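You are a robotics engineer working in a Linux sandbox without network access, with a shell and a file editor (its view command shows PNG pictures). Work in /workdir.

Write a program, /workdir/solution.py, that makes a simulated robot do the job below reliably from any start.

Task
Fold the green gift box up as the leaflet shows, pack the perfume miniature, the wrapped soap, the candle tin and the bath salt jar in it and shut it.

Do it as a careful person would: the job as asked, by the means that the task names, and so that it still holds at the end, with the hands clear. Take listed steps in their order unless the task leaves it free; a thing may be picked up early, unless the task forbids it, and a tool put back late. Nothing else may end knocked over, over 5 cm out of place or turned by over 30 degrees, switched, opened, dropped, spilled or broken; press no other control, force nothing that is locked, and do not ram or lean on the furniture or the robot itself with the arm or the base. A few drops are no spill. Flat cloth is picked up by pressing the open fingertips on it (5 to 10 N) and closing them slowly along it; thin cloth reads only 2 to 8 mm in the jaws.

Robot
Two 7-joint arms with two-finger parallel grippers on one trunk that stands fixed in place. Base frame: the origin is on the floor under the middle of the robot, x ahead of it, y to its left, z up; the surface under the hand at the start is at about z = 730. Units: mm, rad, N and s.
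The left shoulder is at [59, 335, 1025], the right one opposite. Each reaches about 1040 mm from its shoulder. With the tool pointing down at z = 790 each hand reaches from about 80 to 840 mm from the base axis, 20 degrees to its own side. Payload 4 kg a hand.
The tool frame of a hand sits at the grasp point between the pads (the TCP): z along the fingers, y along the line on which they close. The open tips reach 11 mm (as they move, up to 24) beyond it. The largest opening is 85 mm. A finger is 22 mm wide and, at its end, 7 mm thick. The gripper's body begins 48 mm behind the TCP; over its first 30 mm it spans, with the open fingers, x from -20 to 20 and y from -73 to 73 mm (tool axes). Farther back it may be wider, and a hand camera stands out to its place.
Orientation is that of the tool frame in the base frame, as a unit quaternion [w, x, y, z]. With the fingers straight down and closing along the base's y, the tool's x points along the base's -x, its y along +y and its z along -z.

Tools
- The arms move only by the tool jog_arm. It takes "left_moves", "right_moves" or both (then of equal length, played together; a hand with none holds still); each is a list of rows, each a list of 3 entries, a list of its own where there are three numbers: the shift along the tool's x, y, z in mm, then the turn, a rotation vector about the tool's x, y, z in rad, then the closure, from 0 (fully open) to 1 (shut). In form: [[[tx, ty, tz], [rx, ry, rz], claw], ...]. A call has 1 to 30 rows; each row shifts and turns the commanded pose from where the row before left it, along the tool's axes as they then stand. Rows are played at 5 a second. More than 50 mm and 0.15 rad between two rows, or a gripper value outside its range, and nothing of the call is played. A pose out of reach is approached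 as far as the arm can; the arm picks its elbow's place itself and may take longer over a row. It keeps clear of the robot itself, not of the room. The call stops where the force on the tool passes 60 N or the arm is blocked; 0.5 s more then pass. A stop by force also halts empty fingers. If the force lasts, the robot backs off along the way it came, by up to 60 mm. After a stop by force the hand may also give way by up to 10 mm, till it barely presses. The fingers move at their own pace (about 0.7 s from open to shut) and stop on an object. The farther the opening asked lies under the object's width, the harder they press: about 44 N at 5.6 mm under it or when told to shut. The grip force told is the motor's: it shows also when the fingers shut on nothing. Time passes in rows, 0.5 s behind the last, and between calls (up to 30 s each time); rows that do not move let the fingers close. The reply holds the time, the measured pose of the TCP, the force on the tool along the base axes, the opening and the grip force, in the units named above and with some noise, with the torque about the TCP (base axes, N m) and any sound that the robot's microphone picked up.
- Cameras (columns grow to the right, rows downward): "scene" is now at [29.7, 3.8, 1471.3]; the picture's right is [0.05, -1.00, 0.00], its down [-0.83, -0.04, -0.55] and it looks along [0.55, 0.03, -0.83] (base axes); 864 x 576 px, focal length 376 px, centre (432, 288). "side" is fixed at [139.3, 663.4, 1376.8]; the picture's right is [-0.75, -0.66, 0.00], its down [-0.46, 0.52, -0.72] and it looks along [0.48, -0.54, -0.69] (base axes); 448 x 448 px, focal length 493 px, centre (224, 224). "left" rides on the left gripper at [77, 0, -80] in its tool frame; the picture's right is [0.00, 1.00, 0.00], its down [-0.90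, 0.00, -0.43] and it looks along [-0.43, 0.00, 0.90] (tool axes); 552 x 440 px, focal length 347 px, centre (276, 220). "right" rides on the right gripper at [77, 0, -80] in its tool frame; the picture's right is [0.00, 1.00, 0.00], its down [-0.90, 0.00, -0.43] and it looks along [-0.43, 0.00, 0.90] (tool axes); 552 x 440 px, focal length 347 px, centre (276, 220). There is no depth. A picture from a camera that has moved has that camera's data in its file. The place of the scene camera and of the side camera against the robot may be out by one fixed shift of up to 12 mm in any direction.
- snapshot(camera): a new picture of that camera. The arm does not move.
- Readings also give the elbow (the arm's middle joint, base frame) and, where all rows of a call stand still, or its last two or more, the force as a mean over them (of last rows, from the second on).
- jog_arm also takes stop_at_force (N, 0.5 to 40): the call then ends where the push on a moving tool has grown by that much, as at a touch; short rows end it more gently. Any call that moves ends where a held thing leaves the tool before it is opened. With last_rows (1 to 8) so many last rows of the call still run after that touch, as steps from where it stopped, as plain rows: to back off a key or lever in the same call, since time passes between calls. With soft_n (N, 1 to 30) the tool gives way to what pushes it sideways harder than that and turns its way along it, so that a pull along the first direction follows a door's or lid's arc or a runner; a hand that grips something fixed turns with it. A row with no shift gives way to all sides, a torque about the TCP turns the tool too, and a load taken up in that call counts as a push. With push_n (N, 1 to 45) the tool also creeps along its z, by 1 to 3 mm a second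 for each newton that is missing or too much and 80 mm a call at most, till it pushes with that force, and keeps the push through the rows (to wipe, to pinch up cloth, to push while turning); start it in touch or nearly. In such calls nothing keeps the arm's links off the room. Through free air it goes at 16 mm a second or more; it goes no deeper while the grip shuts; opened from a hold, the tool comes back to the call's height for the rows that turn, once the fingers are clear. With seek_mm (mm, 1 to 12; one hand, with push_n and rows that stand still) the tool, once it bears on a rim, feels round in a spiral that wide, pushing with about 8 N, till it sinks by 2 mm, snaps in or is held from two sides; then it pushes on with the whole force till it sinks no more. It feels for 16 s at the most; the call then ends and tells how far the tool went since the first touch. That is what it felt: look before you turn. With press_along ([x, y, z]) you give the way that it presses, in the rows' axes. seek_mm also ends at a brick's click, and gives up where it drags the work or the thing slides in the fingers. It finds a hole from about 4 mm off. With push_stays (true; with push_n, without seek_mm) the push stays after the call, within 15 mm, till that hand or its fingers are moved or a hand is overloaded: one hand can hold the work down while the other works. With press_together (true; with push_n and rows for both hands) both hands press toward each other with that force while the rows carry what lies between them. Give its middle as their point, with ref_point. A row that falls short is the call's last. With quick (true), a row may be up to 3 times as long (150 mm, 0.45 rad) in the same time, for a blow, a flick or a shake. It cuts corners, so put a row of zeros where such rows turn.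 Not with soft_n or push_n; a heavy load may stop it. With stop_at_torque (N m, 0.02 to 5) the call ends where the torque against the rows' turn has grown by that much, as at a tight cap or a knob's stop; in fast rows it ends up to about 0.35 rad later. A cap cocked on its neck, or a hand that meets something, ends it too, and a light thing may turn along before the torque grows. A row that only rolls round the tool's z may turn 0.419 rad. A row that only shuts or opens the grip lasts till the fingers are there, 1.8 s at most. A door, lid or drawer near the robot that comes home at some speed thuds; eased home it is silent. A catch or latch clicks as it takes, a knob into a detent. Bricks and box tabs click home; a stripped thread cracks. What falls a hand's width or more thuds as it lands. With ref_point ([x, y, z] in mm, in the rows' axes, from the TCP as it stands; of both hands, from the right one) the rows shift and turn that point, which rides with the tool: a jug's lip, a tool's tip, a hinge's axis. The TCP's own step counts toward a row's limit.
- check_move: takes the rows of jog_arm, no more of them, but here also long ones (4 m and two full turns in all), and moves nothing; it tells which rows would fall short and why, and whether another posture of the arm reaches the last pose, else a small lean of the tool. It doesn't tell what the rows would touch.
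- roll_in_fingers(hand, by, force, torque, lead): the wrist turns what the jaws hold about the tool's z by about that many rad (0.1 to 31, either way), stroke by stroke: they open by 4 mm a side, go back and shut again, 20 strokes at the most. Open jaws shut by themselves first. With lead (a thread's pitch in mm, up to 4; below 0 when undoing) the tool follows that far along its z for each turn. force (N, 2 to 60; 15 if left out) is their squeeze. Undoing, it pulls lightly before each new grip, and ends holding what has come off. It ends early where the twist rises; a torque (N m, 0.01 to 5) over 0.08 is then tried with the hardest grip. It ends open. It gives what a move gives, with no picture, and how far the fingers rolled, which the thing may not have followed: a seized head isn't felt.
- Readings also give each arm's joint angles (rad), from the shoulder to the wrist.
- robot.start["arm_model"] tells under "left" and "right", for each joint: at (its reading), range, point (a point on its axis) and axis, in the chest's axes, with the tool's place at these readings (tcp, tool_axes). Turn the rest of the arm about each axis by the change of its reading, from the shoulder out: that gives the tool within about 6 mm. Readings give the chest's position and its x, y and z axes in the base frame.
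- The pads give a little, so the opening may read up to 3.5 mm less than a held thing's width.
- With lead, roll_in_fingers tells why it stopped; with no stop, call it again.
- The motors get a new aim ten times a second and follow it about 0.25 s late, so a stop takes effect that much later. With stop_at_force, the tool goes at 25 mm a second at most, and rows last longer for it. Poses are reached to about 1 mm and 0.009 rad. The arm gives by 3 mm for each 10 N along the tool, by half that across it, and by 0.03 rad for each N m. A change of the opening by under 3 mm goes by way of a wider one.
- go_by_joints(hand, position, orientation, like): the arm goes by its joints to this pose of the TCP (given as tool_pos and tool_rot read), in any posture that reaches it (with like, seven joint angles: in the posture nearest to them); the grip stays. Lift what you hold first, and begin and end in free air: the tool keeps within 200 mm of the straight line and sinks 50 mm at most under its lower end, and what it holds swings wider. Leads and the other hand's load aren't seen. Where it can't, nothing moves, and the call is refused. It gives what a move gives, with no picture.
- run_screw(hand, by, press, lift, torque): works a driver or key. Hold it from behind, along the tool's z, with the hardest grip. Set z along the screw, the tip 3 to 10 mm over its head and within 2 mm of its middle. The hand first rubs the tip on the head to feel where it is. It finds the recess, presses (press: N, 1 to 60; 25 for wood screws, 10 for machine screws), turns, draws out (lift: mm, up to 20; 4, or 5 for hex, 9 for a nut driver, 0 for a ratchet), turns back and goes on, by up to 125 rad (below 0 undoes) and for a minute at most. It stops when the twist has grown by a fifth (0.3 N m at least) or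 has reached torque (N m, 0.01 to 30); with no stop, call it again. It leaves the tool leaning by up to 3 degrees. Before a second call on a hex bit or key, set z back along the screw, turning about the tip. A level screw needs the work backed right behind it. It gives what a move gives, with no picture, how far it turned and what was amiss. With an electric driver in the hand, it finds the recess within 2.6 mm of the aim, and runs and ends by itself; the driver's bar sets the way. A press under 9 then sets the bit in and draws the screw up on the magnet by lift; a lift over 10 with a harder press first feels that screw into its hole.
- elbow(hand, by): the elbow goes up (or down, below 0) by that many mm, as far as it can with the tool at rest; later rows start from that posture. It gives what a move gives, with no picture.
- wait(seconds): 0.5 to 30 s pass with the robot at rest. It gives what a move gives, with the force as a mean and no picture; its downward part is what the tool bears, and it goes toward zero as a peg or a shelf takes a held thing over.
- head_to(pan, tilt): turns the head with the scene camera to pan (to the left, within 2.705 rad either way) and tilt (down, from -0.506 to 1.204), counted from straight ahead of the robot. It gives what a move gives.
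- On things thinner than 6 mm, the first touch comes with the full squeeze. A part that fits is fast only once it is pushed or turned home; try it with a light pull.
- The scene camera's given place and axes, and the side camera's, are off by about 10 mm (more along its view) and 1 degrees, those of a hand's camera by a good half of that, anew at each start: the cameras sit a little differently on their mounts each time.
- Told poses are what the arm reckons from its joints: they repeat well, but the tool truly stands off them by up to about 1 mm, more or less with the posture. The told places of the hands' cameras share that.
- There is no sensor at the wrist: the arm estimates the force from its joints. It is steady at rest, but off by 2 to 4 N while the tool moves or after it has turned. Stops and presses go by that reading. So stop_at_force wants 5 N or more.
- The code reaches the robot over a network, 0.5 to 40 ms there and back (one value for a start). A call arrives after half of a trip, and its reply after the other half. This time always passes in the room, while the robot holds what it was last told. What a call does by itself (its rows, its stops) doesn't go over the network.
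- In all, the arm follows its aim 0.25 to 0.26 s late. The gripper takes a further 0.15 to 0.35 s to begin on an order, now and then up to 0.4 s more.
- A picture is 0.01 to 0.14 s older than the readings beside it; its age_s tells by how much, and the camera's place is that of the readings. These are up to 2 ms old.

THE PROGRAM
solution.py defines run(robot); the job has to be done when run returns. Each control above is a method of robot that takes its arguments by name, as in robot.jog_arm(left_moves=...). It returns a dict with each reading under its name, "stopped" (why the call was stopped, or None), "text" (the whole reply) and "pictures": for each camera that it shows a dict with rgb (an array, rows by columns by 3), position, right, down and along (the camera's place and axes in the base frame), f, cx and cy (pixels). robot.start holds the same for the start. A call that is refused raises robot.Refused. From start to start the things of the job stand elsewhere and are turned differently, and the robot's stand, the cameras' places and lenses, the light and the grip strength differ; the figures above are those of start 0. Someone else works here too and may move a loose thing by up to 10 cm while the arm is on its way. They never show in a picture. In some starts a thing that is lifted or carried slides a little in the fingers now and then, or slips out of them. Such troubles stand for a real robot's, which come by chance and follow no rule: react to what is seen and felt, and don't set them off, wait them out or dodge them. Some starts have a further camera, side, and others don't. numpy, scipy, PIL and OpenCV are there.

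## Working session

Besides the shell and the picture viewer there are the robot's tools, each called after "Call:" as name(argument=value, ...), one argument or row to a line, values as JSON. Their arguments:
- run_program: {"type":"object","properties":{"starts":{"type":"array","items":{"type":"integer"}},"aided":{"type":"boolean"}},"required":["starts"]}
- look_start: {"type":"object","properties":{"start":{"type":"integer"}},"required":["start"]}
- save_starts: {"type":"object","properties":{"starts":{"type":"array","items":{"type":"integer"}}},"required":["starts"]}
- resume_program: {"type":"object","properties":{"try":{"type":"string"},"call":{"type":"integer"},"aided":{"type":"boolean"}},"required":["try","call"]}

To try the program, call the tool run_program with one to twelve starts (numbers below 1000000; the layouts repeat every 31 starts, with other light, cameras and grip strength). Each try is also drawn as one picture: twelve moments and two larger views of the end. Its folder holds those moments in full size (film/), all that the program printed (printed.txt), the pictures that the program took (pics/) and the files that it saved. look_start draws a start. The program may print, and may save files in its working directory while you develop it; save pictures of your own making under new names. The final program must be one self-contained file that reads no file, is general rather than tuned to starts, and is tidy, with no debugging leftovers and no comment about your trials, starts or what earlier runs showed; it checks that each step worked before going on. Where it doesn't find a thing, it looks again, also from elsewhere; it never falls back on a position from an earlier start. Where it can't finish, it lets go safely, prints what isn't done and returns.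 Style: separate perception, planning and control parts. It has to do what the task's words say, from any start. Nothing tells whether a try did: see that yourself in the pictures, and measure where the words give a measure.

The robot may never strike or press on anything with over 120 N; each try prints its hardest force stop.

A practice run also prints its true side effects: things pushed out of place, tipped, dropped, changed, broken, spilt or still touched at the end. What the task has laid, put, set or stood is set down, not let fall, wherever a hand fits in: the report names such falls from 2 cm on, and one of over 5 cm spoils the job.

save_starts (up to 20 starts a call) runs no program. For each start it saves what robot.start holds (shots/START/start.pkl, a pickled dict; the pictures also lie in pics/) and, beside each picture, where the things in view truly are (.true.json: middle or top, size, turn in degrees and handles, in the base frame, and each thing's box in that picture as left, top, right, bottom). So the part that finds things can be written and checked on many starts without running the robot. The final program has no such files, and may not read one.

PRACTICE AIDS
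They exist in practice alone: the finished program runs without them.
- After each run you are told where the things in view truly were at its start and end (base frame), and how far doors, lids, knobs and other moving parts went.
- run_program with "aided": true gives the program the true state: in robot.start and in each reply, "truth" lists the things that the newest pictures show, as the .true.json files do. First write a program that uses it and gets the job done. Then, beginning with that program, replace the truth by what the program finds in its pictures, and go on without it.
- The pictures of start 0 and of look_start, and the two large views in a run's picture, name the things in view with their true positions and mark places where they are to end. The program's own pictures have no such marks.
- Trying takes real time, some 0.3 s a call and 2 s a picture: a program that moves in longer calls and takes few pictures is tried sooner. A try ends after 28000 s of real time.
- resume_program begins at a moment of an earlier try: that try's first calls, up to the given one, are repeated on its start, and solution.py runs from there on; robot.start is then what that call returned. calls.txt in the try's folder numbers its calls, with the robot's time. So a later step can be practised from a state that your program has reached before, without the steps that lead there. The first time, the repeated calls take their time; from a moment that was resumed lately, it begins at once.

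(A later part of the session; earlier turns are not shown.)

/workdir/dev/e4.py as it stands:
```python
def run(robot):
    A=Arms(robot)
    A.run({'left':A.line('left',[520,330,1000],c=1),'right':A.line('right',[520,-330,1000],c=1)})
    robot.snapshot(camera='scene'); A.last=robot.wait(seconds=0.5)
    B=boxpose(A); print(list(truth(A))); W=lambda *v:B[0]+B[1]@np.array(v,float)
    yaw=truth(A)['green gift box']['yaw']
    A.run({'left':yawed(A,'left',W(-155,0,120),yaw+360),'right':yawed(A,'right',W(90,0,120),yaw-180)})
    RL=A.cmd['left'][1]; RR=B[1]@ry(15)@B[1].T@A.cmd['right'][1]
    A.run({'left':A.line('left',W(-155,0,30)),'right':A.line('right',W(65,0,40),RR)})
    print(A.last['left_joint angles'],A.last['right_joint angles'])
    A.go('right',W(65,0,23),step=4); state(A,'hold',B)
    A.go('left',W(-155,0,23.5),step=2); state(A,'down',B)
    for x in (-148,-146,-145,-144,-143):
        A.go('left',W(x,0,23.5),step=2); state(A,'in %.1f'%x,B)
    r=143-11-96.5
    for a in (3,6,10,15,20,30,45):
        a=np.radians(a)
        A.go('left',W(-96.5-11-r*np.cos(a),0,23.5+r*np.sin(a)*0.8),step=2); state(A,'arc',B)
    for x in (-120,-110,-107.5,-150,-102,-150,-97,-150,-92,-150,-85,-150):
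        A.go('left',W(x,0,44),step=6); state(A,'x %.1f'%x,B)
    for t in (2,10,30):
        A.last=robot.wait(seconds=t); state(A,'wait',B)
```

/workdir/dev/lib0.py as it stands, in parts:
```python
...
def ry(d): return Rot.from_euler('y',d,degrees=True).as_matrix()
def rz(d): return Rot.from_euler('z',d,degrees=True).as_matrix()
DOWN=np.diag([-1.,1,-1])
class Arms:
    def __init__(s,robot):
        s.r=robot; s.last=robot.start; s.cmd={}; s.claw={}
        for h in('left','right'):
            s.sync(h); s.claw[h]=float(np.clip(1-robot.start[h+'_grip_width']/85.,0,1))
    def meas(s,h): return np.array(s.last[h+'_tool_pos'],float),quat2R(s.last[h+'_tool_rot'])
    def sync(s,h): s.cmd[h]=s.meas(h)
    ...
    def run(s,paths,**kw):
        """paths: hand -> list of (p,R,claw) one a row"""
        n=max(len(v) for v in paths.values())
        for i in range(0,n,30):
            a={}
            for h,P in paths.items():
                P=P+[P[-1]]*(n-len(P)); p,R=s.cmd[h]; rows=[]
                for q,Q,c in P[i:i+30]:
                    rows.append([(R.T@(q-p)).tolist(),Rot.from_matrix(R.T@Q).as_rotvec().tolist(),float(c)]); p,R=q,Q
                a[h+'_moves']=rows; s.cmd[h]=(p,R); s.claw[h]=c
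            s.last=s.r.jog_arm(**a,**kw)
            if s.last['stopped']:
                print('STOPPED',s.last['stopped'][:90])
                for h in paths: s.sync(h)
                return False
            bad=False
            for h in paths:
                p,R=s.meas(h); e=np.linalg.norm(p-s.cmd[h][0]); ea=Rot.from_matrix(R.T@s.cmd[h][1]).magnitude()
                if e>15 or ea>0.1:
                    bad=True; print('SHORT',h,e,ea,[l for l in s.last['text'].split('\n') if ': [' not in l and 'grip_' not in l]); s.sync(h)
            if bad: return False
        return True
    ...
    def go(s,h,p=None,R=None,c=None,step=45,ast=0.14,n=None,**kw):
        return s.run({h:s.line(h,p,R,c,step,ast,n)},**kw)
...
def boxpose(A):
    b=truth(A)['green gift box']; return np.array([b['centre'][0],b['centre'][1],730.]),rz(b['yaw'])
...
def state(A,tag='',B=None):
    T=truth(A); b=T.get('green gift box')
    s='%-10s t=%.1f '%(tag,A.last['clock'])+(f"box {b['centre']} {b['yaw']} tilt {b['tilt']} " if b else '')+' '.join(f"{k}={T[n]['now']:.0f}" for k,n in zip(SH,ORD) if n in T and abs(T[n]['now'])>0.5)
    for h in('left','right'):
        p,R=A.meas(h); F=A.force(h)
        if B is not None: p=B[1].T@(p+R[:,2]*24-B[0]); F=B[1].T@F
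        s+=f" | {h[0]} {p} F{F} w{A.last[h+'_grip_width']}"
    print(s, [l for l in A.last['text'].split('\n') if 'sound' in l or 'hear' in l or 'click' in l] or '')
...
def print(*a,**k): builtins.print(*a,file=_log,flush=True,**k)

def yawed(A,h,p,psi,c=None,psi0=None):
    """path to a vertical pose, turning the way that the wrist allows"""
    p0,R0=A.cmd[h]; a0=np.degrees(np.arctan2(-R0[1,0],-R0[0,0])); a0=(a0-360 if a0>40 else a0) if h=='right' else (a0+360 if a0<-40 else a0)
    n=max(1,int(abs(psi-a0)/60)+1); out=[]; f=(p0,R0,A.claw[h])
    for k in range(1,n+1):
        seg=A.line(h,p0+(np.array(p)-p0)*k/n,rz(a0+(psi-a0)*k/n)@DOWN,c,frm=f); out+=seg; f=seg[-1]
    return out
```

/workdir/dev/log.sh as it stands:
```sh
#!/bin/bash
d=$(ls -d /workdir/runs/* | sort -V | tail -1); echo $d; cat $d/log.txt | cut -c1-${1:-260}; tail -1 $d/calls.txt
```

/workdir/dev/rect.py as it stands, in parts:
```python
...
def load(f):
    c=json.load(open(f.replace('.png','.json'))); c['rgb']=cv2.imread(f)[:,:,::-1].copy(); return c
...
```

Call:
run_program(
  starts=[25],
  aided=true,
)

```text
start 25: the program ran to its end; ended at 110 s after 37 calls; force stops 0; side effects: none; picture: runs/008_start25/film.png
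truly, at the start (base frame, mm): green gift box middle [523.0, 9.0, 731.0], turned -81.0 degrees; perfume miniature middle [374.0, -317.0, 749.0], turned 110.0 degrees; green gift box inside top [525.0, 9.0, 733.0], turned -81.0 degrees; wrapped soap middle [346.0, -238.0, 749.0], turned 114.0 degrees; candle tin middle [468.0, -283.0, 750.0], turned 110.0 degrees; bath salt jar middle [440.0, -204.0, 751.0], turned 110.0 degrees; green gift box inner wall middle [385.0, -13.0, 731.0], turned to 0.0 degrees (shut 90.0, open 0.0); green gift box wall top middle [406.0, -9.0, 731.0], turned to -0.0 degrees (shut 90.0, open 0.0); green gift box front wall middle [428.0, -6.0, 731.0], turned to -0.0 degrees (shut 90.0, open 0.0); green gift box left front ear middle [409.0, 108.0, 731.0], turned to 0.0 degrees (shut 90.0, open 0.0); green gift box left side middle [505.0, 123.0, 731.0], turned to 0.0 degrees (shut 90.0, open 0.0); green gift box right front ear middle [446.0, -120.0, 731.0], turned to 0.0 degrees (shut 90.0, open 0.0); goods board middle [405.0, -261.0, 734.0], turned 110.0 degrees; green gift box right side middle [541.0, -105.0, 731.0], turned to 0.0 degrees (shut 90.0, open 0.0); green gift box back wall middle [618.0, 24.0, 731.0], turned to -0.0 degrees (shut 90.0, open 0.0); green gift box left back ear middle [599.0, 138.0, 731.0], turned to 0.0 degrees (shut 90.0, open 0.0)
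truly, at the end (base frame, mm): green gift box middle [524.0, 5.0, 731.0], turned -80.0 degrees; perfume miniature middle [374.0, -317.0, 749.0], turned 110.0 degrees; green gift box inside top [526.0, 5.0, 733.0], turned -80.0 degrees; wrapped soap middle [346.0, -238.0, 749.0], turned 114.0 degrees; candle tin middle [468.0, -283.0, 750.0], turned 110.0 degrees; bath salt jar middle [440.0, -204.0, 751.0], turned 110.0 degrees; green gift box left side middle [505.0, 119.0, 731.0], turned to -0.0 degrees (shut 90.0, open 0.0); green gift box left front ear middle [409.0, 102.0, 731.0], turned to 0.0 degrees (shut 90.0, open 0.0); green gift box left back ear middle [598.0, 134.0, 731.0], turned to 0.0 degrees (shut 90.0, open 0.0); green gift box front wall middle [430.0, -11.0, 731.0], turned to 0.0 degrees (shut 90.0, open 0.0); green gift box back wall middle [619.0, 21.0, 731.0], turned to 0.0 degrees (shut 90.0, open 0.0); green gift box wall top middle [408.0, -15.0, 731.0], turned to 0.0 degrees (shut 90.0, open 0.0); green gift box left lid wing middle [693.0, 141.0, 731.0], turned to 0.0 degrees (shut 90.0, open 0.0); green gift box inner wall middle [386.0, -19.0, 732.0], turned to 0.0 degrees (shut 90.0, open 0.0); green gift box lid middle [708.0, 36.0, 731.0], turned to -0.0 degrees (shut 90.0, open 0.0); goods board middle [405.0, -261.0, 734.0], turned 110.0 degrees
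truly, parts that move: green gift box inner wall turns from 90 (shut) to 0 (open) degrees: 0 at the start, 0 to 0 on the way, 0 at the end; green gift box wall top turns from 90 (shut) to 0 (open) degrees: -0 at the start, -0 to -0 on the way, 0 at the end; green gift box front wall turns from 90 (shut) to 0 (open) degrees: -0 at the start, -0 to -0 on the way, 0 at the end; green gift box left front ear turns from 90 (shut) to 0 (open) degrees: 0 at the start, 0 to 0 on the way, 0 at the end; green gift box left side turns from 90 (shut) to 0 (open) degrees: 0 at the start, 0 to 0 on the way, -0 at the end; green gift box right front ear turns from 90 (shut) to 0 (open) degrees: 0 at the start, 0 to 0 on the way, 0 at the end; green gift box right side turns from 90 (shut) to 0 (open) degrees: 0 at the start, 0 to 0 on the way, 0 at the end; green gift box back wall turns from 90 (shut) to 0 (open) degrees: -0 at the start, -0 to -0 on the way, 0 at the end
```

```bash
/workdir/dev/log.sh
```

```text
/workdir/runs/008_start25
['green gift box', 'perfume miniature', 'inside', 'wrapped soap', 'candle tin', 'bath salt jar', 'goods board', 'left side', 'left back ear', 'right front ear', 'right side', 'gift box leaflet', 'left front ear', 'left lid wing', 'right back ear', 'back wall']
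SHORT left 141.98218374917087 3.063838940642165 ['clock: 5.6', 'right hand out of reach, approached as far as the arm can: row 8 (row 8: joint 6, 7 at its end (1 is at the shoulder); short by 8.0 mm and 0.122 rad)']
SHORT right 194.24354798887575 3.031219803424384 ['clock: 5.6', 'right hand out of reach, approached as far as the arm can: row 8 (row 8: joint 6, 7 at its end (1 is at the shoulder); short by 8.0 mm and 0.122 rad)']
SHORT left 203.06129465617545 0.0019997663742755112 ['clock: 6.3', 'right hand out of reach, approached as far as the arm can: row 1 (row 1: joint 6, 7 at its end (1 is at the shoulder); short by 33.0 mm and 0.035 rad)']
SHORT right 293.35215532131787 0.25252206538513616 ['clock: 6.3', 'right hand out of reach, approached as far as the arm can: row 1 (row 1: joint 6, 7 at its end (1 is at the shoulder); short by 33.0 mm and 0.035 rad)']
[0.127, 0.461, -0.005, 1.648, 0.007, 1.035, 1.894] [0.801, 1.288, 2.066, 1.597, -1.244, 2.044, -3.063]
SHORT right 107.02238680930198 0.01076523075850115 ['clock: 7.7', 'right hand out of reach, approached as far as the arm can: row 4 (row 4: joint 6, 7 at its end (1 is at the shoulder); short by 5.0 mm and 0.0 rad)']
hold       t=7.7 box [523.0, 9.0, 731.0] -81.0 tilt 0  | l [-259.5   30.2  177.8] F[-1.6 -1.1 -0.9] w0.0 | r [272.8 -45.7 200.1] F[-1.7  0.5  1.6] w0.0 
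down       t=30.8 box [523.0, 9.0, 731.0] -81.0 tilt 0  | l [-155.6   -4.5   -0.2] F[-1.5 -1.3  1.9] w0.0 | r [272.9 -45.7 200.3] F[-1.2  0.5  2.3] w0.0 
in -148.0  t=32.1 box [523.0, 9.0, 731.0] -81.0 tilt 0  | l [-148.6   -3.9   -0.2] F[-2.8 -0.4  1.3] w0.0 | r [272.9 -45.7 200.3] F[-1.3  0.6  2.1] w0.0 
in -146.0  t=33.0 box [523.0, 9.0, 731.0] -81.0 tilt 0  | l [-146.4   -3.7    0. ] F[-2.7 -1.   2.1] w0.0 | r [272.9 -45.7 200.3] F[-1.9  0.3  2.4] w0.0 
in -145.0  t=33.7 box [523.0, 8.0, 731.0] -81.0 tilt 0  | l [-145.5   -3.7   -0.1] F[-2.  -0.1  2.4] w0.0 | r [272.9 -45.7 200.3] F[-2.   0.3  2.4] w0.0 
in -144.0  t=34.5 box [524.0, 7.0, 732.0] -81.0 tilt 0  | l [-144.5   -3.9    0.1] F[-3.1 -0.2  3.1] w0.0 | r [272.9 -45.7 200.3] F[-2.3 -0.   2.4] w0.0 
in -143.0  t=35.2 box [524.0, 6.0, 731.0] -81.0 tilt 0  | l [-143.8   -3.9    0. ] F[-3.3  0.   3.2] w0.0 | r [272.9 -45.7 200.3] F[-2.5  0.2  2.4] w0.0 
arc        t=36.1 box [524.0, 5.0, 731.0] -80.0 tilt 0  | l [-142.9   -4.3    0.6] F[-0.6 -0.5 -0.8] w0.0 | r [272.9 -45.7 200.3] F[-2.1 -0.1  2.3] w0.0 
arc        t=36.8 box [524.0, 5.0, 731.0] -80.0 tilt 0  | l [-143.4   -4.2    1.7] F[-1.4  1.  -0.7] w0.0 | r [272.9 -45.7 200.3] F[-1.9  0.1  2.5] w0.0 
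arc        t=37.5 box [524.0, 5.0, 731.0] -80.0 tilt 0  | l [-143.6   -4.2    3.8] F[-1.  -0.8 -1.5] w0.0 | r [272.9 -45.7 200.3] F[-2.1  0.1  2.2] w0.0 
arc        t=38.5 box [524.0, 5.0, 731.0] -80.0 tilt 0  | l [-142.4   -4.7    6.3] F[-0.7 -0.5 -2. ] w0.0 | r [272.9 -45.7 200.3] F[-2.1  0.6  2.3] w0.0 
arc        t=39.4 box [524.0, 5.0, 731.0] -80.0 tilt 0  | l [-141.1   -3.8    9. ] F[-0.5 -0.2 -1.1] w0.0 | r [272.9 -45.7 200.3] F[-2.4  1.1  2.3] w0.0 
arc        t=40.5 box [524.0, 5.0, 731.0] -80.0 tilt 0  | l [-138.7   -4.1   13.5] F[-0.2 -0.4 -0.7] w0.0 | r [272.9 -45.7 200.3] F[-1.7  1.7  2. ] w0.0 
arc        t=42.0 box [524.0, 5.0, 731.0] -80.0 tilt 0  | l [-132.3   -4.    19.4] F[ 0.   0.8 -1.1] w0.0 | r [272.9 -45.7 200.3] F[-1.8  1.1  2. ] w0.0 
x -120.0   t=43.2 box [524.0, 5.0, 731.0] -80.0 tilt 0  | l [-120.9   -3.8   20.1] F[-0.5 -0.8 -0.3] w0.0 | r [272.9 -45.7 200.3] F[-1.7  1.6  2.1] w0.0 
x -110.0   t=44.1 box [524.0, 5.0, 731.0] -80.0 tilt 0  | l [-110.5   -3.9   20.2] F[-0.7 -0.9 -1.1] w0.0 | r [272.9 -45.7 200.3] F[-1.1  1.   1.9] w0.0 
x -107.5   t=44.8 box [524.0, 5.0, 731.0] -80.0 tilt 0  | l [-107.8   -3.6   20.1] F[-0.3 -1.5 -0.2] w0.0 | r [272.9 -45.7 200.3] F[-0.9  1.1  2. ] w0.0 
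x -150.0   t=46.9 box [524.0, 5.0, 731.0] -80.0 tilt 0  | l [-149.7   -4.5   19.9] F[ 0.3 -0.6 -0.2] w0.0 | r [272.9 -45.7 200.3] F[-1.   0.9  2.3] w0.0 
x -102.0   t=49.3 box [524.0, 5.0, 731.0] -80.0 tilt 0  | l [-102.7   -3.9   20. ] F[-0.  -0.8 -0.6] w0.0 | r [272.9 -45.7 200.3] F[-0.1  0.8  2. ] w0.0 
x -150.0   t=51.6 box [524.0, 5.0, 731.0] -80.0 tilt 0  | l [-149.9   -4.3   20.3] F[-0.7 -0.4 -0.3] w0.0 | r [272.9 -45.7 200.3] F[-1.4  1.6  1.9] w0.0 
x -97.0    t=53.9 box [524.0, 5.0, 731.0] -80.0 tilt 0  | l [-97.8  -4.7  19.4] F[-1.3 -0.9 -0.3] w0.0 | r [272.9 -45.7 200.3] F[-1.8  1.9  2.2] w0.0 
x -150.0   t=56.2 box [524.0, 5.0, 731.0] -80.0 tilt 0  | l [-150.2   -4.4   19.7] F[-0.9 -1.  -1. ] w0.0 | r [272.9 -45.7 200.3] F[-2.2  1.8  2.6] w0.0 
x -92.0    t=58.8 box [524.0, 5.0, 731.0] -80.0 tilt 0  | l [-92.   -3.9  19.3] F[-1.6  0.3 -1. ] w0.0 | r [272.9 -45.7 200.3] F[-1.6  1.3  3.2] w0.0 
x -150.0   t=61.3 box [524.0, 5.0, 731.0] -80.0 tilt 0  | l [-150.3   -4.3   20.4] F[-0.5  0.7  0.5] w0.0 | r [272.9 -45.7 200.3] F[-2.6  1.7  2.9] w0.0 
x -85.0    t=64.0 box [524.0, 5.0, 731.0] -80.0 tilt 0  | l [-86.2  -4.6  19.9] F[-0.7 -0.1 -1.1] w0.0 | r [272.9 -45.7 200.3] F[-2.7  1.2  2.9] w0.0 
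x -150.0   t=66.8 box [524.0, 5.0, 731.0] -80.0 tilt 0  | l [-150.4   -4.8   20.5] F[-0.7 -1.1 -1. ] w0.0 | r [272.9 -45.7 200.3] F[-2.2  1.5  1.2] w0.0 
wait       t=69.3 box [524.0, 5.0, 731.0] -80.0 tilt 0  | l [-150.1   -4.7   20.4] F[-1.4 -0.4 -1.2] w0.0 | r [272.9 -45.7 200.3] F[-1.8  2.3  0.9] w0.0 
wait       t=79.8 box [524.0, 5.0, 731.0] -80.0 tilt 0  | l [-150.2   -4.7   20.4] F[-0.9 -0.8 -1.2] w0.0 | r [272.9 -45.7 200.3] F[-1.2  2.   1.1] w0.0 
wait       t=110.3 box [524.0, 5.0, 731.0] -80.0 tilt 0  | l [-150.2   -4.7   20.4] F[-0.7 -0.6 -1.5] w0.0 | r [272.9 -45.7 200.3] F[-1.4  1.4  1.2] w0.0 
37 110.3 s wait
```

```bash
cd /workdir; cat > dev/kin.py <<'E'
import numpy as np
from scipy.spatial.transform import Rotation as Rot
class Kin:
    def __init__(s,start,h):
        m=start['arm_model'][h]; s.at=np.array(m['at']); s.rng=np.array(m['range'])
        C=np.array(start['chest axes']).T; c=np.array(start['chest position'])
        s.pt=np.array(m['point'])@C.T+c; s.ax=np.array(m['axis'])@C.T; s.ax/=np.linalg.norm(s.ax,axis=1)[:,None]
        s.tcp=C@np.array(m['tcp'])+c; s.R=C@np.array(m['tool_axes']).T
    def fk(s,q):
        R=np.eye(3); t=np.zeros(3); P=[];A=[]
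        for i in range(7):
            P.append(R@s.pt[i]+t); A.append(R@s.ax[i])
            Q=Rot.from_rotvec(s.ax[i]*(q[i]-s.at[i])).as_matrix()
            t=R@(s.pt[i]-Q@s.pt[i])+t; R=R@Q
        return R@s.tcp+t,R@s.R,np.array(P),np.array(A)
    def ik(s,p,R,q,ref=None,it=100):
        q=np.array(q,float)
        for _ in range(it):
            x,Q,P,A=s.fk(q); e=np.r_[(p-x)/300,Rot.from_matrix(R@Q.T).as_rotvec()]
            J=np.r_[np.cross(A,x-P).T/300,A.T]; Ji=J.T@np.linalg.inv(J@J.T+1e-4*np.eye(6))
            d=Ji@e
            if ref is not None: d+=(np.eye(7)-Ji@J)@(0.2*(ref-q)*np.array([1,1,1,0,0.3,0,0]))
            q+=d*min(1,0.3/np.abs(d).max())
            if np.abs(d).max()<1e-4: break
        return q,np.linalg.norm(e)
E
python3 - <<'E'
import pickle,numpy as np,sys
sys.path.insert(0,'dev'); from kin import *
np.set_printoptions(suppress=True,precision=2,linewidth=200)
for s in range(0,31):
    S=pickle.load(open(f'shots/{s}/start.pkl','rb'))
    print(s,[int(x) for x in S['left_tool_pos']],np.array(S['left_joint angles']),[int(x) for x in S['right_tool_pos']],np.array(S['right_joint angles']),S['left_tool_rot'][2],S['right_tool_rot'][2],int(S['chest position'][2]))
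E
```

```text
0 [516, 169, 994] [-0.18  0.61 -0.9   1.41  0.48  1.34  2.4 ] [505, -198, 973] [-0.24  0.58 -0.85  1.52  0.45  1.25  2.46] 1.0 1.0 1024
1 [482, 249, 1070] [-0.23  0.35 -0.61  1.42  0.2   1.43  2.77] [573, -256, 969] [-0.37  0.76 -1.01  1.33  0.64  1.38  2.52] 1.0 1.0 1024
2 [537, 80, 1002] [ 0.2   0.64 -0.54  1.18  0.32  1.4   2.44] [473, -431, 1071] [ 0.51  0.41  1.13  1.48 -0.37  1.49 -2.52] 1.0 1.0 1024
3 [530, 116, 1024] [ 0.07  0.6  -0.65  1.22  0.35  1.43  2.45] [536, -324, 991] [-0.66  0.84 -1.39  1.44  0.82  1.52  2.45] 1.0 1.0 1024
4 [438, 139, 1059] [-0.01  0.35 -0.68  1.47  0.22  1.4   2.46] [439, -137, 1066] [-0.01  0.35 -0.69  1.45  0.23  1.42  2.46] 1.0 1.0 1024
5 [437, 141, 1044] [-0.01  0.35 -0.66  1.51  0.22  1.35  2.47] [555, -291, 965] [-0.5   0.76 -1.11  1.42  0.68  1.38  2.52] 1.0 1.0 1024
6 [532, 234, 984] [-0.27  0.58 -0.79  1.44  0.42  1.29  2.6 ] [433, -155, 1063] [-0.11  0.33 -0.76  1.5   0.23  1.41  2.48] 1.0 1.0 1024
7 [458, 38, 986] [ 0.44  0.51 -0.31  1.4   0.15  1.25  2.38] [468, -377, 1062] [ 0.75  0.45  1.32  1.55 -0.43  1.49 -2.56] 1.0 1.0 1025
8 [452, 80, 1044] [ 0.34  0.41 -0.34  1.37  0.13  1.38  2.46] [500, -284, 1012] [-0.56  0.57 -1.1   1.51  0.51  1.37  2.57] 1.0 1.0 1024
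9 [508, 191, 1000] [-0.23  0.56 -0.88  1.45  0.44  1.33  2.47] [486, -241, 1009] [-0.39  0.48 -0.9   1.55  0.39  1.3   2.58] 1.0 1.0 1024
10 [509, 187, 999] [-0.15  0.53 -0.75  1.45  0.37  1.3   2.52] [495, -225, 1051] [-0.42  0.55 -1.11  1.41  0.49  1.48  2.47] 1.0 1.0 1025
11 [561, 280, 970] [-0.51  0.86 -1.28  1.38  0.82  1.48  2.41] [516, -167, 1022] [-0.06  0.53 -0.68  1.35  0.33  1.38  2.53] 1.0 1.0 1024
12 [521, 151, 1028] [-0.03  0.55 -0.69  1.3   0.35  1.41  2.5 ] [462, -285, 1016] [-0.73  0.72 -1.52  1.62  0.72  1.49  2.31] 1.0 1.0 1024
13 [515, 170, 1010] [-0.12  0.55 -0.76  1.38  0.38  1.35  2.49] [481, -331, 1056] [-0.78  0.59 -1.34  1.48  0.57  1.52  2.6 ] 1.0 1.0 1024
14 [376, 15, 1045] [ 0.5   0.37 -0.41  1.44  0.15  1.37  2.22] [534, -437, 980] [ 0.35  0.6   0.97  1.48 -0.5   1.33 -2.48] 1.0 1.0 1024
15 [548, 249, 975] [-0.43  0.77 -1.16  1.41  0.7   1.41  2.42] [482, -248, 994] [-0.41  0.49 -0.91  1.6   0.4   1.25  2.58] 1.0 1.0 1024
16 [478, 257, 1028] [-0.27  0.36 -0.61  1.54  0.21  1.3   2.77] [495, -226, 994] [-0.34  0.52 -0.9   1.54  0.42  1.28  2.52] 1.0 1.0 1024
17 [521, 151, 1013] [-0.06  0.58 -0.74  1.33  0.39  1.38  2.46] [472, -268, 1065] [-0.64  0.56 -1.32  1.47  0.54  1.53  2.48] 1.0 1.0 1024
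18 [458, 28, 987] [ 0.48  0.52 -0.27  1.38  0.14  1.26  2.38] [514, -548, 971] [-0.06  0.57  0.65  1.42 -0.35  1.27 -2.4 ] 1.0 1.0 1024
19 [515, 170, 1027] [-0.09  0.53 -0.71  1.35  0.34  1.39  2.52] [493, -344, 1000] [ 0.72  0.52  1.17  1.62 -0.49  1.33 -2.62] 1.0 1.0 1024
20 [536, 84, 991] [ 0.23  0.63 -0.46  1.22  0.27  1.35  2.47] [530, -426, 978] [ 0.38  0.59  0.98  1.5  -0.5   1.32 -2.49] 1.0 1.0 1024
21 [375, 0, 995] [ 0.76  0.4  -0.07  1.53  0.03  1.22  2.31] [378, -491, 1016] [ 0.07  0.16  0.64  1.81 -0.1   1.2  -2.54] 1.0 1.0 1024
22 [555, 291, 967] [-0.54  0.83 -1.25  1.42  0.79  1.44  2.44] [510, -187, 965] [-0.17  0.58 -0.78  1.51  0.42  1.22  2.48] 1.0 1.0 1024
23 [425, 173, 1061] [ 0.04  0.25 -0.46  1.55  0.11  1.37  2.62] [428, -166, 1066] [-0.16  0.32 -0.79  1.51  0.23  1.41  2.5 ] 1.0 1.0 1025
24 [525, 140, 978] [ 0.04  0.59 -0.6   1.38  0.33  1.28  2.49] [477, -261, 1011] [-0.62  0.65 -1.34  1.58  0.64  1.42  2.37] 1.0 1.0 1024
25 [375, 27, 1002] [ 0.6   0.36 -0.23  1.57  0.08  1.22  2.3 ] [476, -436, 1007] [ 0.49  0.48  1.13  1.62 -0.45  1.33 -2.44] 1.0 1.0 1025
26 [493, 227, 975] [-0.27  0.5  -0.76  1.59  0.36  1.2   2.58] [434, -151, 1070] [-0.1   0.34 -0.76  1.47  0.23  1.43  2.47] 1.0 1.0 1025
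27 [538, 320, 971] [-0.47  0.6  -0.82  1.48  0.45  1.26  2.74] [524, -139, 980] [ 0.05  0.58 -0.58  1.38  0.32  1.28  2.5 ] 1.0 1.0 1024
28 [452, 84, 1044] [ 0.34  0.4  -0.34  1.39  0.13  1.38  2.47] [426, -337, 1070] [-0.99  0.58 -1.59  1.6   0.58  1.55  2.52] 1.0 1.0 1024
29 [510, 187, 964] [-0.1   0.54 -0.63  1.52  0.33  1.19  2.55] [538, -272, 975] [-0.44  0.67 -0.99  1.46  0.57  1.32  2.55] 1.0 1.0 1024
30 [504, 203, 1043] [-0.1   0.43 -0.58  1.39  0.24  1.39  2.66] [504, -201, 989] [-0.25  0.56 -0.87  1.5   0.43  1.29  2.48] 1.0 1.0 1024
```

```bash
cd /workdir; cat >> dev/lib0.py <<'E'
def R2q(R):
    q=Rot.from_matrix(R).as_quat(); return [q[3],q[0],q[1],q[2]]
def posture(A,h,p,R):
    """go by joints to a pose, elbow up, wrist roll within its range"""
    sg=1 if h=='left' else -1
    j1=-sg*np.arctan2(p[1]-sg*330,p[0]-60); psi=np.arctan2(-R[1,0],-R[0,0])
    j7=(np.pi-sg*psi-j1+np.pi)%(2*np.pi)-np.pi
    like=[j1+0.0,0.5,-0.0,1.5,0.0,1.1,float(np.clip(j7,-2.9,2.9))]
    A.last=A.r.go_by_joints(hand=h,position=list(map(float,p)),orientation=R2q(R),like=like); A.sync(h)
    print('posture',h,np.round(like,2).tolist(),A.last[h+'_joint angles'],A.last['stopped'],A.last['clock'])
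class Short(Exception): pass
E
sed -i "s/if bad: return False/if bad: raise Short()/" dev/lib0.py
python3 - <<'E'
s=open('/workdir/dev/e4.py').read()
s=s.replace("""    A.run({'left':yawed(A,'left',W(-155,0,120),yaw+360),'right':yawed(A,'right',W(90,0,120),yaw-180)})
""","""    posture(A,'left',W(-155,0,200),rz(yaw)@DOWN); posture(A,'right',W(120,0,200),rz(yaw+180)@DOWN)
""")
open('/workdir/dev/e4.py','w').write(s)
E
cat dev/lib0.py dev/e4.py > solution.py
```

```text
(no output)
```

Call:
run_program(
  starts=[25],
  aided=true,
)

```text
start 25: the program ran to its end; ended at 106 s after 35 calls; force stops 0; side effects: coffret is still touched; picture: runs/009_start25/film.png
truly, at the start (base frame, mm): green gift box middle [523.0, 9.0, 731.0], turned -81.0 degrees; perfume miniature middle [374.0, -317.0, 749.0], turned 110.0 degrees; green gift box inside top [525.0, 9.0, 733.0], turned -81.0 degrees; wrapped soap middle [346.0, -238.0, 749.0], turned 114.0 degrees; candle tin middle [468.0, -283.0, 750.0], turned 110.0 degrees; bath salt jar middle [440.0, -204.0, 751.0], turned 110.0 degrees; green gift box inner wall middle [385.0, -13.0, 731.0], turned to 0.0 degrees (shut 90.0, open 0.0); green gift box wall top middle [406.0, -9.0, 731.0], turned to -0.0 degrees (shut 90.0, open 0.0); green gift box front wall middle [428.0, -6.0, 731.0], turned to -0.0 degrees (shut 90.0, open 0.0); green gift box left front ear middle [409.0, 108.0, 731.0], turned to 0.0 degrees (shut 90.0, open 0.0); green gift box left side middle [505.0, 123.0, 731.0], turned to 0.0 degrees (shut 90.0, open 0.0); green gift box right front ear middle [446.0, -120.0, 731.0], turned to 0.0 degrees (shut 90.0, open 0.0); goods board middle [405.0, -261.0, 734.0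], turned 110.0 degrees; green gift box right side middle [541.0, -105.0, 731.0], turned to 0.0 degrees (shut 90.0, open 0.0); green gift box back wall middle [618.0, 24.0, 731.0], turned to -0.0 degrees (shut 90.0, open 0.0); green gift box left back ear middle [599.0, 138.0, 731.0], turned to 0.0 degrees (shut 90.0, open 0.0)
truly, at the end (base frame, mm): green gift box middle [529.0, -15.0, 731.0], turned -80.0 degrees; perfume miniature middle [369.0, -323.0, 749.0], turned 106.0 degrees; green gift box inside top [530.0, -14.0, 733.0], turned -80.0 degrees; wrapped soap middle [347.0, -243.0, 749.0], turned 110.0 degrees; candle tin middle [465.0, -295.0, 750.0], turned 107.0 degrees; bath salt jar middle [442.0, -215.0, 751.0], turned 106.0 degrees; green gift box left side middle [508.0, 99.0, 732.0], turned to 0.1 degrees (shut 90.0, open 0.0); green gift box right side middle [549.0, -129.0, 732.0], turned to 1.3 degrees (shut 90.0, open 0.0); green gift box front wall middle [434.0, -31.0, 732.0], turned to 0.3 degrees (shut 90.0, open 0.0); green gift box back wall middle [623.0, 2.0, 731.0], turned to 0.0 degrees (shut 90.0, open 0.0); green gift box left back ear middle [602.0, 115.0, 732.0], turned to 0.0 degrees (shut 90.0, open 0.0); green gift box left front ear middle [413.0, 82.0, 732.0], turned to 0.0 degrees (shut 90.0, open 0.0); green gift box right back ear middle [642.0, -112.0, 732.0], turned to 0.4 degrees (shut 90.0, open 0.0); green gift box right front ear middle [453.0, -145.0, 732.0], turned to 0.3 degrees (shut 90.0, open 0.0); green gift box wall top middle [412.0, -35.0, 732.0], turned to -0.0 degrees (shut 90.0, open 0.0); green gift box inner wall middle [391.0, -39.0, 732.0], turned to -0.0 degrees (shut 90.0, open 0.0)
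truly, parts that move: green gift box inner wall turns from 90 (shut) to 0 (open) degrees: 0 at the start, 0 to 0 on the way, -0 at the end; green gift box wall top turns from 90 (shut) to 0 (open) degrees: -0 at the start, -0 to -0 on the way, -0 at the end; green gift box front wall turns from 90 (shut) to 0 (open) degrees: -0 at the start, -0 to 0.4 on the way, 0.3 at the end; green gift box left front ear turns from 90 (shut) to 0 (open) degrees: 0 at the start, 0 to 0 on the way, 0 at the end; green gift box left side turns from 90 (shut) to 0 (open) degrees: 0 at the start, 0 to 13.6 on the way, 0.1 at the end; green gift box right front ear turns from 90 (shut) to 0 (open) degrees: 0 at the start, 0 to 0.3 on the way, 0.3 at the end; green gift box right side turns from 90 (shut) to 0 (open) degrees: 0 at the start, 0 to 3 on the way, 1.3 at the end; green gift box back wall turns from 90 (shut) to 0 (open) degrees: -0 at the start, -0 to 0.9 on the way, 0 at the end
```

```bash
/workdir/dev/log.sh 150
```

```text
/workdir/runs/009_start25
['green gift box', 'perfume miniature', 'inside', 'wrapped soap', 'candle tin', 'bath salt jar', 'goods board', 'left side', 'left back ear', 'right f
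posture left [0.37, 0.5, -0.0, 1.5, 0.0, 1.1, -2.09] [0.382, 0.487, 0.026, 1.607, -0.012, 1.045, -2.075] None 18.7
posture right [0.43, 0.5, -0.0, 1.5, 0.0, 1.1, -1.84] [0.497, 0.616, 0.119, 1.379, -0.073, 1.152, -1.784] None 22.0
[0.374, 0.764, 0.014, 1.778, -0.014, 0.599, -2.075] [0.342, 0.848, -0.068, 1.567, -0.319, 0.695, -1.553]
hold       t=25.0 box [523.0, 9.0, 731.0] -81.0 tilt 0  | l [-154.9   -1.     5.8] F[-0.9 -0.8 -1.1] w0.0 | r [59.   0.   5.2] F[ 2.2 -2.8  8.1] w0.0 
down       t=26.3 box [523.0, 9.0, 731.0] -81.0 tilt 0  | l [-154.7   -1.    -0.1] F[-1.4 -2.6  1.6] w0.0 | r [59.1 -0.   5.1] F[ 2.1 -3.3  8.3] w0.0 
in -148.0  t=27.6 box [523.0, 9.0, 731.0] -81.0 tilt 0  | l [-147.9   -0.5   -0.2] F[-3.1 -0.   2.1] w0.0 | r [59.1 -0.   5.1] F[ 2.2 -3.3  8.4] w0.0 
in -146.0  t=28.6 box [523.0, 9.0, 731.0] -81.0 tilt 0  | l [-146.2   -0.8   -0.1] F[-2.8 -1.1  1.3] w0.0 | r [59.1 -0.   5.1] F[ 2.6 -3.   8.5] w0.0 
in -145.0  t=29.3 box [523.0, 9.0, 731.0] -81.0 tilt 0  | l [-145.7   -0.8   -0.1] F[-3.1 -0.7  1.9] w0.0 | r [59.1 -0.   5.1] F[ 2.6 -3.   8.6] w0.0 
in -144.0  t=30.0 box [523.0, 9.0, 731.0] -81.0 tilt 0  | l [-145.6   -0.8    0. ] F[-4.8 -0.3  2.3] w0.0 | r [59.1  0.1  5.1] F[ 2.5 -3.   8.5] w0.0 
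in -143.0  t=30.8 box [523.0, 9.0, 731.0] -81.0 tilt 0  | l [-145.6   -0.8    0. ] F[-5.2 -2.   3.1] w0.0 | r [59.1  0.1  5.1] F[ 2.5 -3.   8.4] w0.0 
arc        t=31.5 box [523.0, 9.0, 731.0] -81.0 tilt 0  | l [-145.6   -0.8    0.1] F[-5.6 -0.4 -0.5] w0.0 | r [59.1  0.1  5.1] F[ 2.6 -3.2  8.5] w0.0 
arc        t=32.2 box [523.0, 9.0, 731.0] -81.0 tilt 0 Ls=1 | l [-145.3   -0.9    0.9] F[-5.9 -0.1 -1.3] w0.0 | r [59.2  0.1  5.1] F[ 2.8 -3.   8.3] w
arc        t=32.9 box [523.0, 9.0, 732.0] -81.0 tilt 0 Ls=3 | l [-145.1   -1.4    2.1] F[-4.7 -0.6 -2.3] w0.0 | r [59.3  0.2  5.2] F[ 2.8 -3.5  9. ] w
arc        t=33.9 box [523.0, 9.0, 732.0] -81.0 tilt 1 Ls=3 Rs=1 | l [-145.1   -1.8    4.5] F[-3.8  0.6 -2. ] w0.0 | r [59.4  0.1  5.4] F[ 2.3 -3.6  9
arc        t=34.8 box [523.0, 8.0, 733.0] -81.0 tilt 1 Ls=4 Rs=1 | l [-144.4   -1.3    7.3] F[-5.8 -0.4 -1.5] w0.0 | r [59.8  0.2  5.6] F[ 2.  -3.2  8
arc        t=35.9 box [523.0, 8.0, 735.0] -81.0 tilt 2 Ls=5 Rs=2 BW=1 | l [-143.6   -1.7   11.3] F[-7.2 -1.  -2.9] w0.0 | r [60.4  0.5  6. ] F[ 3.2 -3
arc        t=37.4 box [525.0, 5.0, 736.0] -80.0 tilt 3 Ls=6 Rs=3 BW=1 | l [-140.5   -1.5   16.3] F[-11.2  -0.6  -3. ] w0.0 | r [63.2  1.9  6.3] F[ 7.5
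x -120.0   t=38.6 box [527.0, -5.0, 736.0] -80.0 tilt 2 Ls=10 Rs=2 BW=1 | l [-129.5   -1.3   16.9] F[-13.4  -0.5  -2.6] w0.0 | r [64.2  3.6  6.8] F[ 7
x -110.0   t=39.5 box [529.0, -15.0, 734.0] -80.0 tilt 2 Ls=13 Rs=2 | l [-119.6   -1.9   16.1] F[-12.3  -1.   -2.9] w0.0 | r [63.9  3.7  6.7] F[ 7.4  
x -107.5   t=40.2 box [529.0, -16.0, 734.0] -80.0 tilt 2 Ls=14 Rs=2 | l [-117.5   -1.4   16.3] F[-13.6  -0.6  -3.4] w0.0 | r [64.2  3.7  6.7] F[ 8.9  
x -150.0   t=42.4 box [529.0, -16.0, 731.0] -80.0 tilt 0 Rs=1 | l [-149.7   -0.8   20. ] F[-1.3 -0.4 -0.3] w0.0 | r [61.   2.7  5.2] F[4.9 1.1 7.1] w0
x -102.0   t=44.7 box [529.0, -16.0, 731.0] -80.0 tilt 0 Rs=1 | l [-101.7   -1.1   19.8] F[-0.7 -1.5 -0.8] w0.0 | r [60.9  2.8  5.1] F[5.  1.  7.3] w0
x -150.0   t=47.0 box [529.0, -16.0, 731.0] -80.0 tilt 0 Rs=1 | l [-149.5   -0.6   20. ] F[-0.  -0.9 -0.8] w0.0 | r [60.8  2.7  5.2] F[5.4 0.7 7.5] w0
x -97.0    t=49.3 box [529.0, -16.0, 731.0] -80.0 tilt 0 Rs=1 | l [-96.9  -0.9  20. ] F[-0.6 -1.4 -1. ] w0.0 | r [60.8  2.7  5.2] F[6.  0.7 7.4] w0.0 
x -150.0   t=51.7 box [529.0, -16.0, 731.0] -80.0 tilt 0 Rs=1 | l [-149.7   -1.4   20.4] F[-1.1 -0.5 -0.4] w0.0 | r [60.7  2.7  5.2] F[5.4 1.3 7.5] w0
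x -92.0    t=54.2 box [529.0, -15.0, 731.0] -80.0 tilt 0 Rs=1 | l [-91.8  -0.4  20.1] F[-1.  -1.2 -1.8] w0.0 | r [60.6  2.7  5.2] F[4.6 1.8 7.3] w0.0 
x -150.0   t=56.7 box [529.0, -15.0, 731.0] -80.0 tilt 0 Rs=1 | l [-150.3   -0.5   20.1] F[ 0.4 -0.2 -0.3] w0.0 | r [60.6  2.7  5.2] F[4.9 1.7 7.9] w0
x -85.0    t=59.4 box [529.0, -15.0, 731.0] -80.0 tilt 0 Rs=1 | l [-84.7  -1.   19.6] F[-0.5 -0.9 -0.3] w0.0 | r [60.4  2.6  5.2] F[4.6 1.8 8.2] w0.0 
x -150.0   t=62.3 box [529.0, -15.0, 731.0] -80.0 tilt 0 Rs=1 | l [-150.    -1.    19.7] F[-0.6 -1.1  0.8] w0.0 | r [60.4  2.6  5.1] F[4.  1.6 8.2] w0
wait       t=64.8 box [529.0, -15.0, 731.0] -80.0 tilt 0 Rs=1 | l [-150.    -1.1   19.8] F[-0.8 -1.7  0.6] w0.0 | r [60.4  2.6  5.1] F[3.6 1.2 8.1] w0
wait       t=75.4 box [529.0, -15.0, 731.0] -80.0 tilt 0 Rs=1 | l [-150.    -1.1   19.8] F[-0.5 -1.3 -0.9] w0.0 | r [60.2  2.6  5.1] F[3.9 1.5 7.7] w0
wait       t=105.9 box [529.0, -15.0, 731.0] -80.0 tilt 0 Rs=1 | l [-150.    -1.1   19.8] F[-0.2 -0.9 -0.4] w0.0 | r [60.   2.6  5.1] F[3.4 1.4 7. ] w
35 105.9 s wait
```

```bash
cd /workdir; head -8 runs/009_start25/calls.txt; python3 - <<'E'
s=open('/workdir/dev/lib0.py').read()
s=s.replace("""(f"box {b['centre']} {b['yaw']} tilt {b['tilt']} " if b else '')""","""("box %d,%d,%d %d t%d "%(*b['centre'],b['yaw'],b['tilt']) if b else '')""")
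s=s.replace("""s+=f" | {h[0]} {p} F{F} w{A.last[h+'_grip_width']}\"""","""s+=" |%s %.1f,%.1f,%.1f F%.0f,%.0f,%.0f"%(h[0],*p,*F)+(" w%.0f"%A.last[h+'_grip_width'] if A.last[h+'_grip_width']>0.5 else '')""")
s=s.replace("'%-10s t=%.1f '%(tag,A.last['clock'])","'%-8s t%.0f '%(tag,A.last['clock'])")
s=s.replace("""[l for l in A.last['text'].split('\\n') if 'sound' in l or 'hear' in l or 'click' in l]""","""[l for l in A.last['text'].split('\\n') if ': [' not in l and 'grip_' not in l and 'clock' not in l and 'stopped' not in l]""")
s+='''
def tipgo(A,B,h,t,R=None,**kw):
    R=A.cmd[h][1] if R is None else R
    return A.go(h,B[0]+B[1]@np.array(t,float)-R[:,2]*24,R,**kw)
'''
open('/workdir/dev/lib0.py','w').write(s)
E
cat > dev/e4.py <<'E'
def run(robot):
    A=Arms(robot); A.claw={'left':1,'right':1}
    B=boxpose(A); T=lambda h,*t,**k: tipgo(A,B,h,t,**k)
    RR=B[1]@ry(28)@rz(180)@DOWN
    T('left',-155,0,8); T('right',0,0,25,R=RR)
    print(A.last['left_joint angles'],A.last['right_joint angles'])
    T('right',0,0,-3,step=4); state(A,'hold',B)
    T('left',-155,0,-0.5,step=2); state(A,'down',B)
    T('left',-143,0,-0.5,step=2); state(A,'in',B)
    r=143-11-96.5
    for a in (6,15,25,35,45):
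        a=np.radians(a)
        T('left',-96.5-11-r*np.cos(a),0,-0.5+r*np.sin(a)*0.8,step=2); state(A,'arc',B)
    for x in (-120,-150,-107.5,-150,-100,-150,-92,-150,-85,-150,-78,-150):
        T('left',x,0,20,step=6); state(A,'x %.1f'%x,B)
    for t in (2,10,30):
        A.last=robot.wait(seconds=t); state(A,'wait',B)
E
cat dev/lib0.py dev/e4.py > solution.py
```

```text
1 2.2 s jog_arm
2 2.2 s snapshot
3 3.2 s wait
4 18.7 s go_by_joints
5 22.0 s go_by_joints
6 23.5 s jog_arm
7 25.0 s jog_arm
8 26.3 s jog_arm
```

Call:
resume_program(
  try="runs/009_start25",
  call=5,
  aided=true,
)

```text
start 25: the program ran to its end; ended at 108 s after 25 calls; force stops 0; side effects: coffret is still touched; picture: runs/010_start25/film.png
truly, at the start (base frame, mm): green gift box middle [523.0, 9.0, 731.0], turned -81.0 degrees; perfume miniature middle [374.0, -317.0, 749.0], turned 110.0 degrees; green gift box inside top [525.0, 9.0, 733.0], turned -81.0 degrees; wrapped soap middle [346.0, -238.0, 749.0], turned 114.0 degrees; candle tin middle [468.0, -283.0, 750.0], turned 110.0 degrees; bath salt jar middle [440.0, -204.0, 751.0], turned 110.0 degrees; green gift box inner wall middle [385.0, -13.0, 731.0], turned to 0.0 degrees (shut 90.0, open 0.0); green gift box wall top middle [406.0, -9.0, 731.0], turned to -0.0 degrees (shut 90.0, open 0.0); green gift box front wall middle [428.0, -6.0, 731.0], turned to -0.0 degrees (shut 90.0, open 0.0); green gift box left front ear middle [409.0, 108.0, 731.0], turned to 0.0 degrees (shut 90.0, open 0.0); green gift box left side middle [505.0, 123.0, 731.0], turned to 0.0 degrees (shut 90.0, open 0.0); green gift box right front ear middle [446.0, -120.0, 731.0], turned to 0.0 degrees (shut 90.0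, open 0.0); goods board middle [405.0, -261.0, 734.0], turned 110.0 degrees; green gift box right side middle [541.0, -105.0, 731.0], turned to 0.0 degrees (shut 90.0, open 0.0); green gift box back wall middle [618.0, 24.0, 731.0], turned to -0.0 degrees (shut 90.0, open 0.0); green gift box left back ear middle [599.0, 138.0, 731.0], turned to 0.0 degrees (shut 90.0, open 0.0)
truly, at the end (base frame, mm): green gift box middle [524.0, 10.0, 731.0], turned -81.0 degrees; perfume miniature middle [374.0, -317.0, 749.0], turned 110.0 degrees; green gift box inside top [526.0, 10.0, 733.0], turned -81.0 degrees; wrapped soap middle [346.0, -238.0, 749.0], turned 114.0 degrees; candle tin middle [468.0, -283.0, 750.0], turned 110.0 degrees; bath salt jar middle [440.0, -204.0, 751.0], turned 110.0 degrees; green gift box left side middle [506.0, 124.0, 732.0], turned to 0.2 degrees (shut 90.0, open 0.0); green gift box back wall middle [619.0, 25.0, 731.0], turned to 0.1 degrees (shut 90.0, open 0.0); green gift box front wall middle [430.0, -5.0, 731.0], turned to 0.0 degrees (shut 90.0, open 0.0); green gift box right side middle [542.0, -104.0, 732.0], turned to 0.1 degrees (shut 90.0, open 0.0); green gift box left front ear middle [411.0, 109.0, 732.0], turned to -0.0 degrees (shut 90.0, open 0.0); green gift box left back ear middle [600.0, 139.0, 732.0], turned to 0.0 degrees (shut 90.0, open 0.0); green gift box wall top middle [408.0, -8.0, 732.0], turned to -0.0 degrees (shut 90.0, open 0.0); green gift box right back ear middle [636.0, -89.0, 732.0], turned to 0.1 degrees (shut 90.0, open 0.0); green gift box inner wall middle [386.0, -12.0, 732.0], turned to -0.0 degrees (shut 90.0, open 0.0); green gift box right front ear middle [447.0, -119.0, 732.0],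 turned to 0.0 degrees (shut 90.0, open 0.0)
truly, parts that move: green gift box inner wall turns from 90 (shut) to 0 (open) degrees: 0 at the start, 0 to 0 on the way, -0 at the end; green gift box wall top turns from 90 (shut) to 0 (open) degrees: -0 at the start, -0 to -0 on the way, -0 at the end; green gift box front wall turns from 90 (shut) to 0 (open) degrees: -0 at the start, -0 to -0 on the way, 0 at the end; green gift box left front ear turns from 90 (shut) to 0 (open) degrees: 0 at the start, 0 to 0 on the way, -0 at the end; green gift box left side turns from 90 (shut) to 0 (open) degrees: 0 at the start, 0 to 5.2 on the way, 0.2 at the end; green gift box right front ear turns from 90 (shut) to 0 (open) degrees: 0 at the start, 0 to 0 on the way, 0 at the end; green gift box right side turns from 90 (shut) to 0 (open) degrees: 0 at the start, 0 to 0.1 on the way, 0.1 at the end; green gift box back wall turns from 90 (shut) to 0 (open) degrees: -0 at the start, -0 to 0.1 on the way, 0.1 at the end
```

```bash
/workdir/dev/log.sh 170
```

```text
/workdir/runs/010_start25
[0.375, 0.759, 0.016, 1.777, -0.016, 0.604, -2.073] [0.215, 0.897, -0.243, 1.581, -0.503, 0.635, -1.37]
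hold     t27 box 523,9,731 -81 t0  |l -155.1,-1.0,8.3 F-1,-1,-0 |r -0.0,0.0,7.4 F4,-4,18 
down     t28 box 523,9,731 -81 t0  |l -154.7,-1.7,0.1 F-1,-2,-1 |r -0.1,0.1,7.4 F4,-4,18 
in       t30 box 523,9,731 -81 t0  |l -145.6,-1.1,0.1 F-5,-1,0 |r -0.1,0.1,7.4 F4,-4,18 
arc      t31 box 523,9,731 -81 t0 Ls=2 |l -145.7,-1.0,1.2 F-4,-0,-2 |r -0.1,0.1,7.4 F4,-4,18 
arc      t32 box 523,9,731 -81 t0 Ls=5 |l -145.3,-1.6,5.4 F-6,-1,-2 |r -0.1,0.1,7.4 F4,-4,18 
arc      t34 box 523,9,731 -81 t0  |l -139.3,-1.4,12.0 F-1,-1,-2 |r -0.1,0.3,7.4 F4,-5,18 
arc      t35 box 523,9,731 -81 t0  |l -136.5,-1.0,16.2 F-1,-1,-0 |r -0.1,0.3,7.4 F3,-5,18 
arc      t36 box 523,9,731 -81 t0  |l -133.0,-1.5,20.5 F-1,-1,-1 |r -0.1,0.3,7.4 F3,-5,18 
x -120.0 t37 box 523,9,731 -81 t0  |l -120.1,-0.6,20.6 F-2,0,-1 |r -0.2,0.4,7.4 F3,-5,18 
x -150.0 t39 box 523,9,731 -81 t0  |l -150.4,-0.8,20.5 F-0,-0,-1 |r -0.2,0.4,7.4 F3,-4,17 
x -107.5 t41 box 523,9,731 -81 t0  |l -107.8,-1.1,20.2 F-0,-0,-0 |r -0.2,0.4,7.4 F4,-3,17 
x -150.0 t43 box 524,9,731 -81 t0  |l -150.1,-1.2,20.7 F-1,-1,-1 |r -0.3,0.5,7.4 F4,-3,18 
x -100.0 t45 box 524,10,731 -81 t0  |l -99.8,-1.3,20.2 F-1,-2,-2 |r -0.3,0.5,7.4 F4,-4,18 
x -150.0 t48 box 524,10,731 -81 t0  |l -150.6,-1.1,21.0 F-1,-2,-1 |r -0.3,0.6,7.4 F5,-4,17 
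x -92.0  t50 box 524,10,731 -81 t0  |l -92.6,-0.9,20.0 F-1,0,-1 |r -0.4,0.6,7.4 F5,-4,17 
x -150.0 t53 box 524,10,731 -81 t0  |l -150.7,-1.3,20.0 F-1,-1,-0 |r -0.4,0.8,7.4 F4,-3,17 
x -85.0  t56 box 524,10,731 -81 t0  |l -85.3,-1.0,19.9 F-2,-2,-1 |r -0.4,0.8,7.4 F4,-3,16 
x -150.0 t58 box 524,10,731 -81 t0  |l -150.1,-1.3,20.8 F-0,-1,-2 |r -0.5,0.9,7.4 F4,-3,17 
x -78.0  t61 box 524,10,731 -81 t0  |l -78.6,-0.9,20.5 F-1,-0,-1 |r -0.5,0.9,7.4 F4,-3,17 
x -150.0 t64 box 524,10,731 -81 t0  |l -150.0,-1.3,20.7 F-1,-1,-1 |r -0.5,0.9,7.4 F3,-3,18 
wait     t67 box 524,10,731 -81 t0  |l -149.9,-1.4,20.7 F0,-2,-1 |r -0.6,1.0,7.4 F3,-3,17 
wait     t77 box 524,10,731 -81 t0  |l -149.9,-1.4,20.7 F-1,-2,-2 |r -0.7,1.2,7.4 F3,-3,17 
wait     t108 box 524,10,731 -81 t0  |l -149.9,-1.4,20.7 F-1,-1,-1 |r -0.8,1.6,7.3 F3,-2,16 
30 107.7 s wait
```

```bash
cd /workdir; cat > dev/e4.py <<'E'
def run(robot):
    A=Arms(robot); A.claw={'left':1,'right':1}
    B=boxpose(A); T=lambda h,*t,**k: tipgo(A,B,h,t,**k)
    RR=B[1]@ry(28)@rz(180)@DOWN
    T('left',-155,0,8); T('right',0,0,25,R=RR)
    T('right',0,0,-12,step=4); state(A,'hold',B)
    T('left',-155,0,-0.5,step=2); state(A,'down',B)
    T('left',-134,0,-0.5,step=3); state(A,'in',B)
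    for x,z in ((-134,3),(-134,6),(-133,10),(-131,14),(-128,18)):
        T('left',x,0,z,step=2); state(A,'arc',B)
    for x in (-120,-150,-107.5,-150,-100,-150,-92,-150,-85,-150,-78,-150):
        T('left',x,0,20,step=6); state(A,'x %.1f'%x,B)
    for t in (2,10,30):
        A.last=robot.wait(seconds=t); state(A,'wait',B)
E
cat dev/lib0.py dev/e4.py > solution.py
```

```text
(no output)
```

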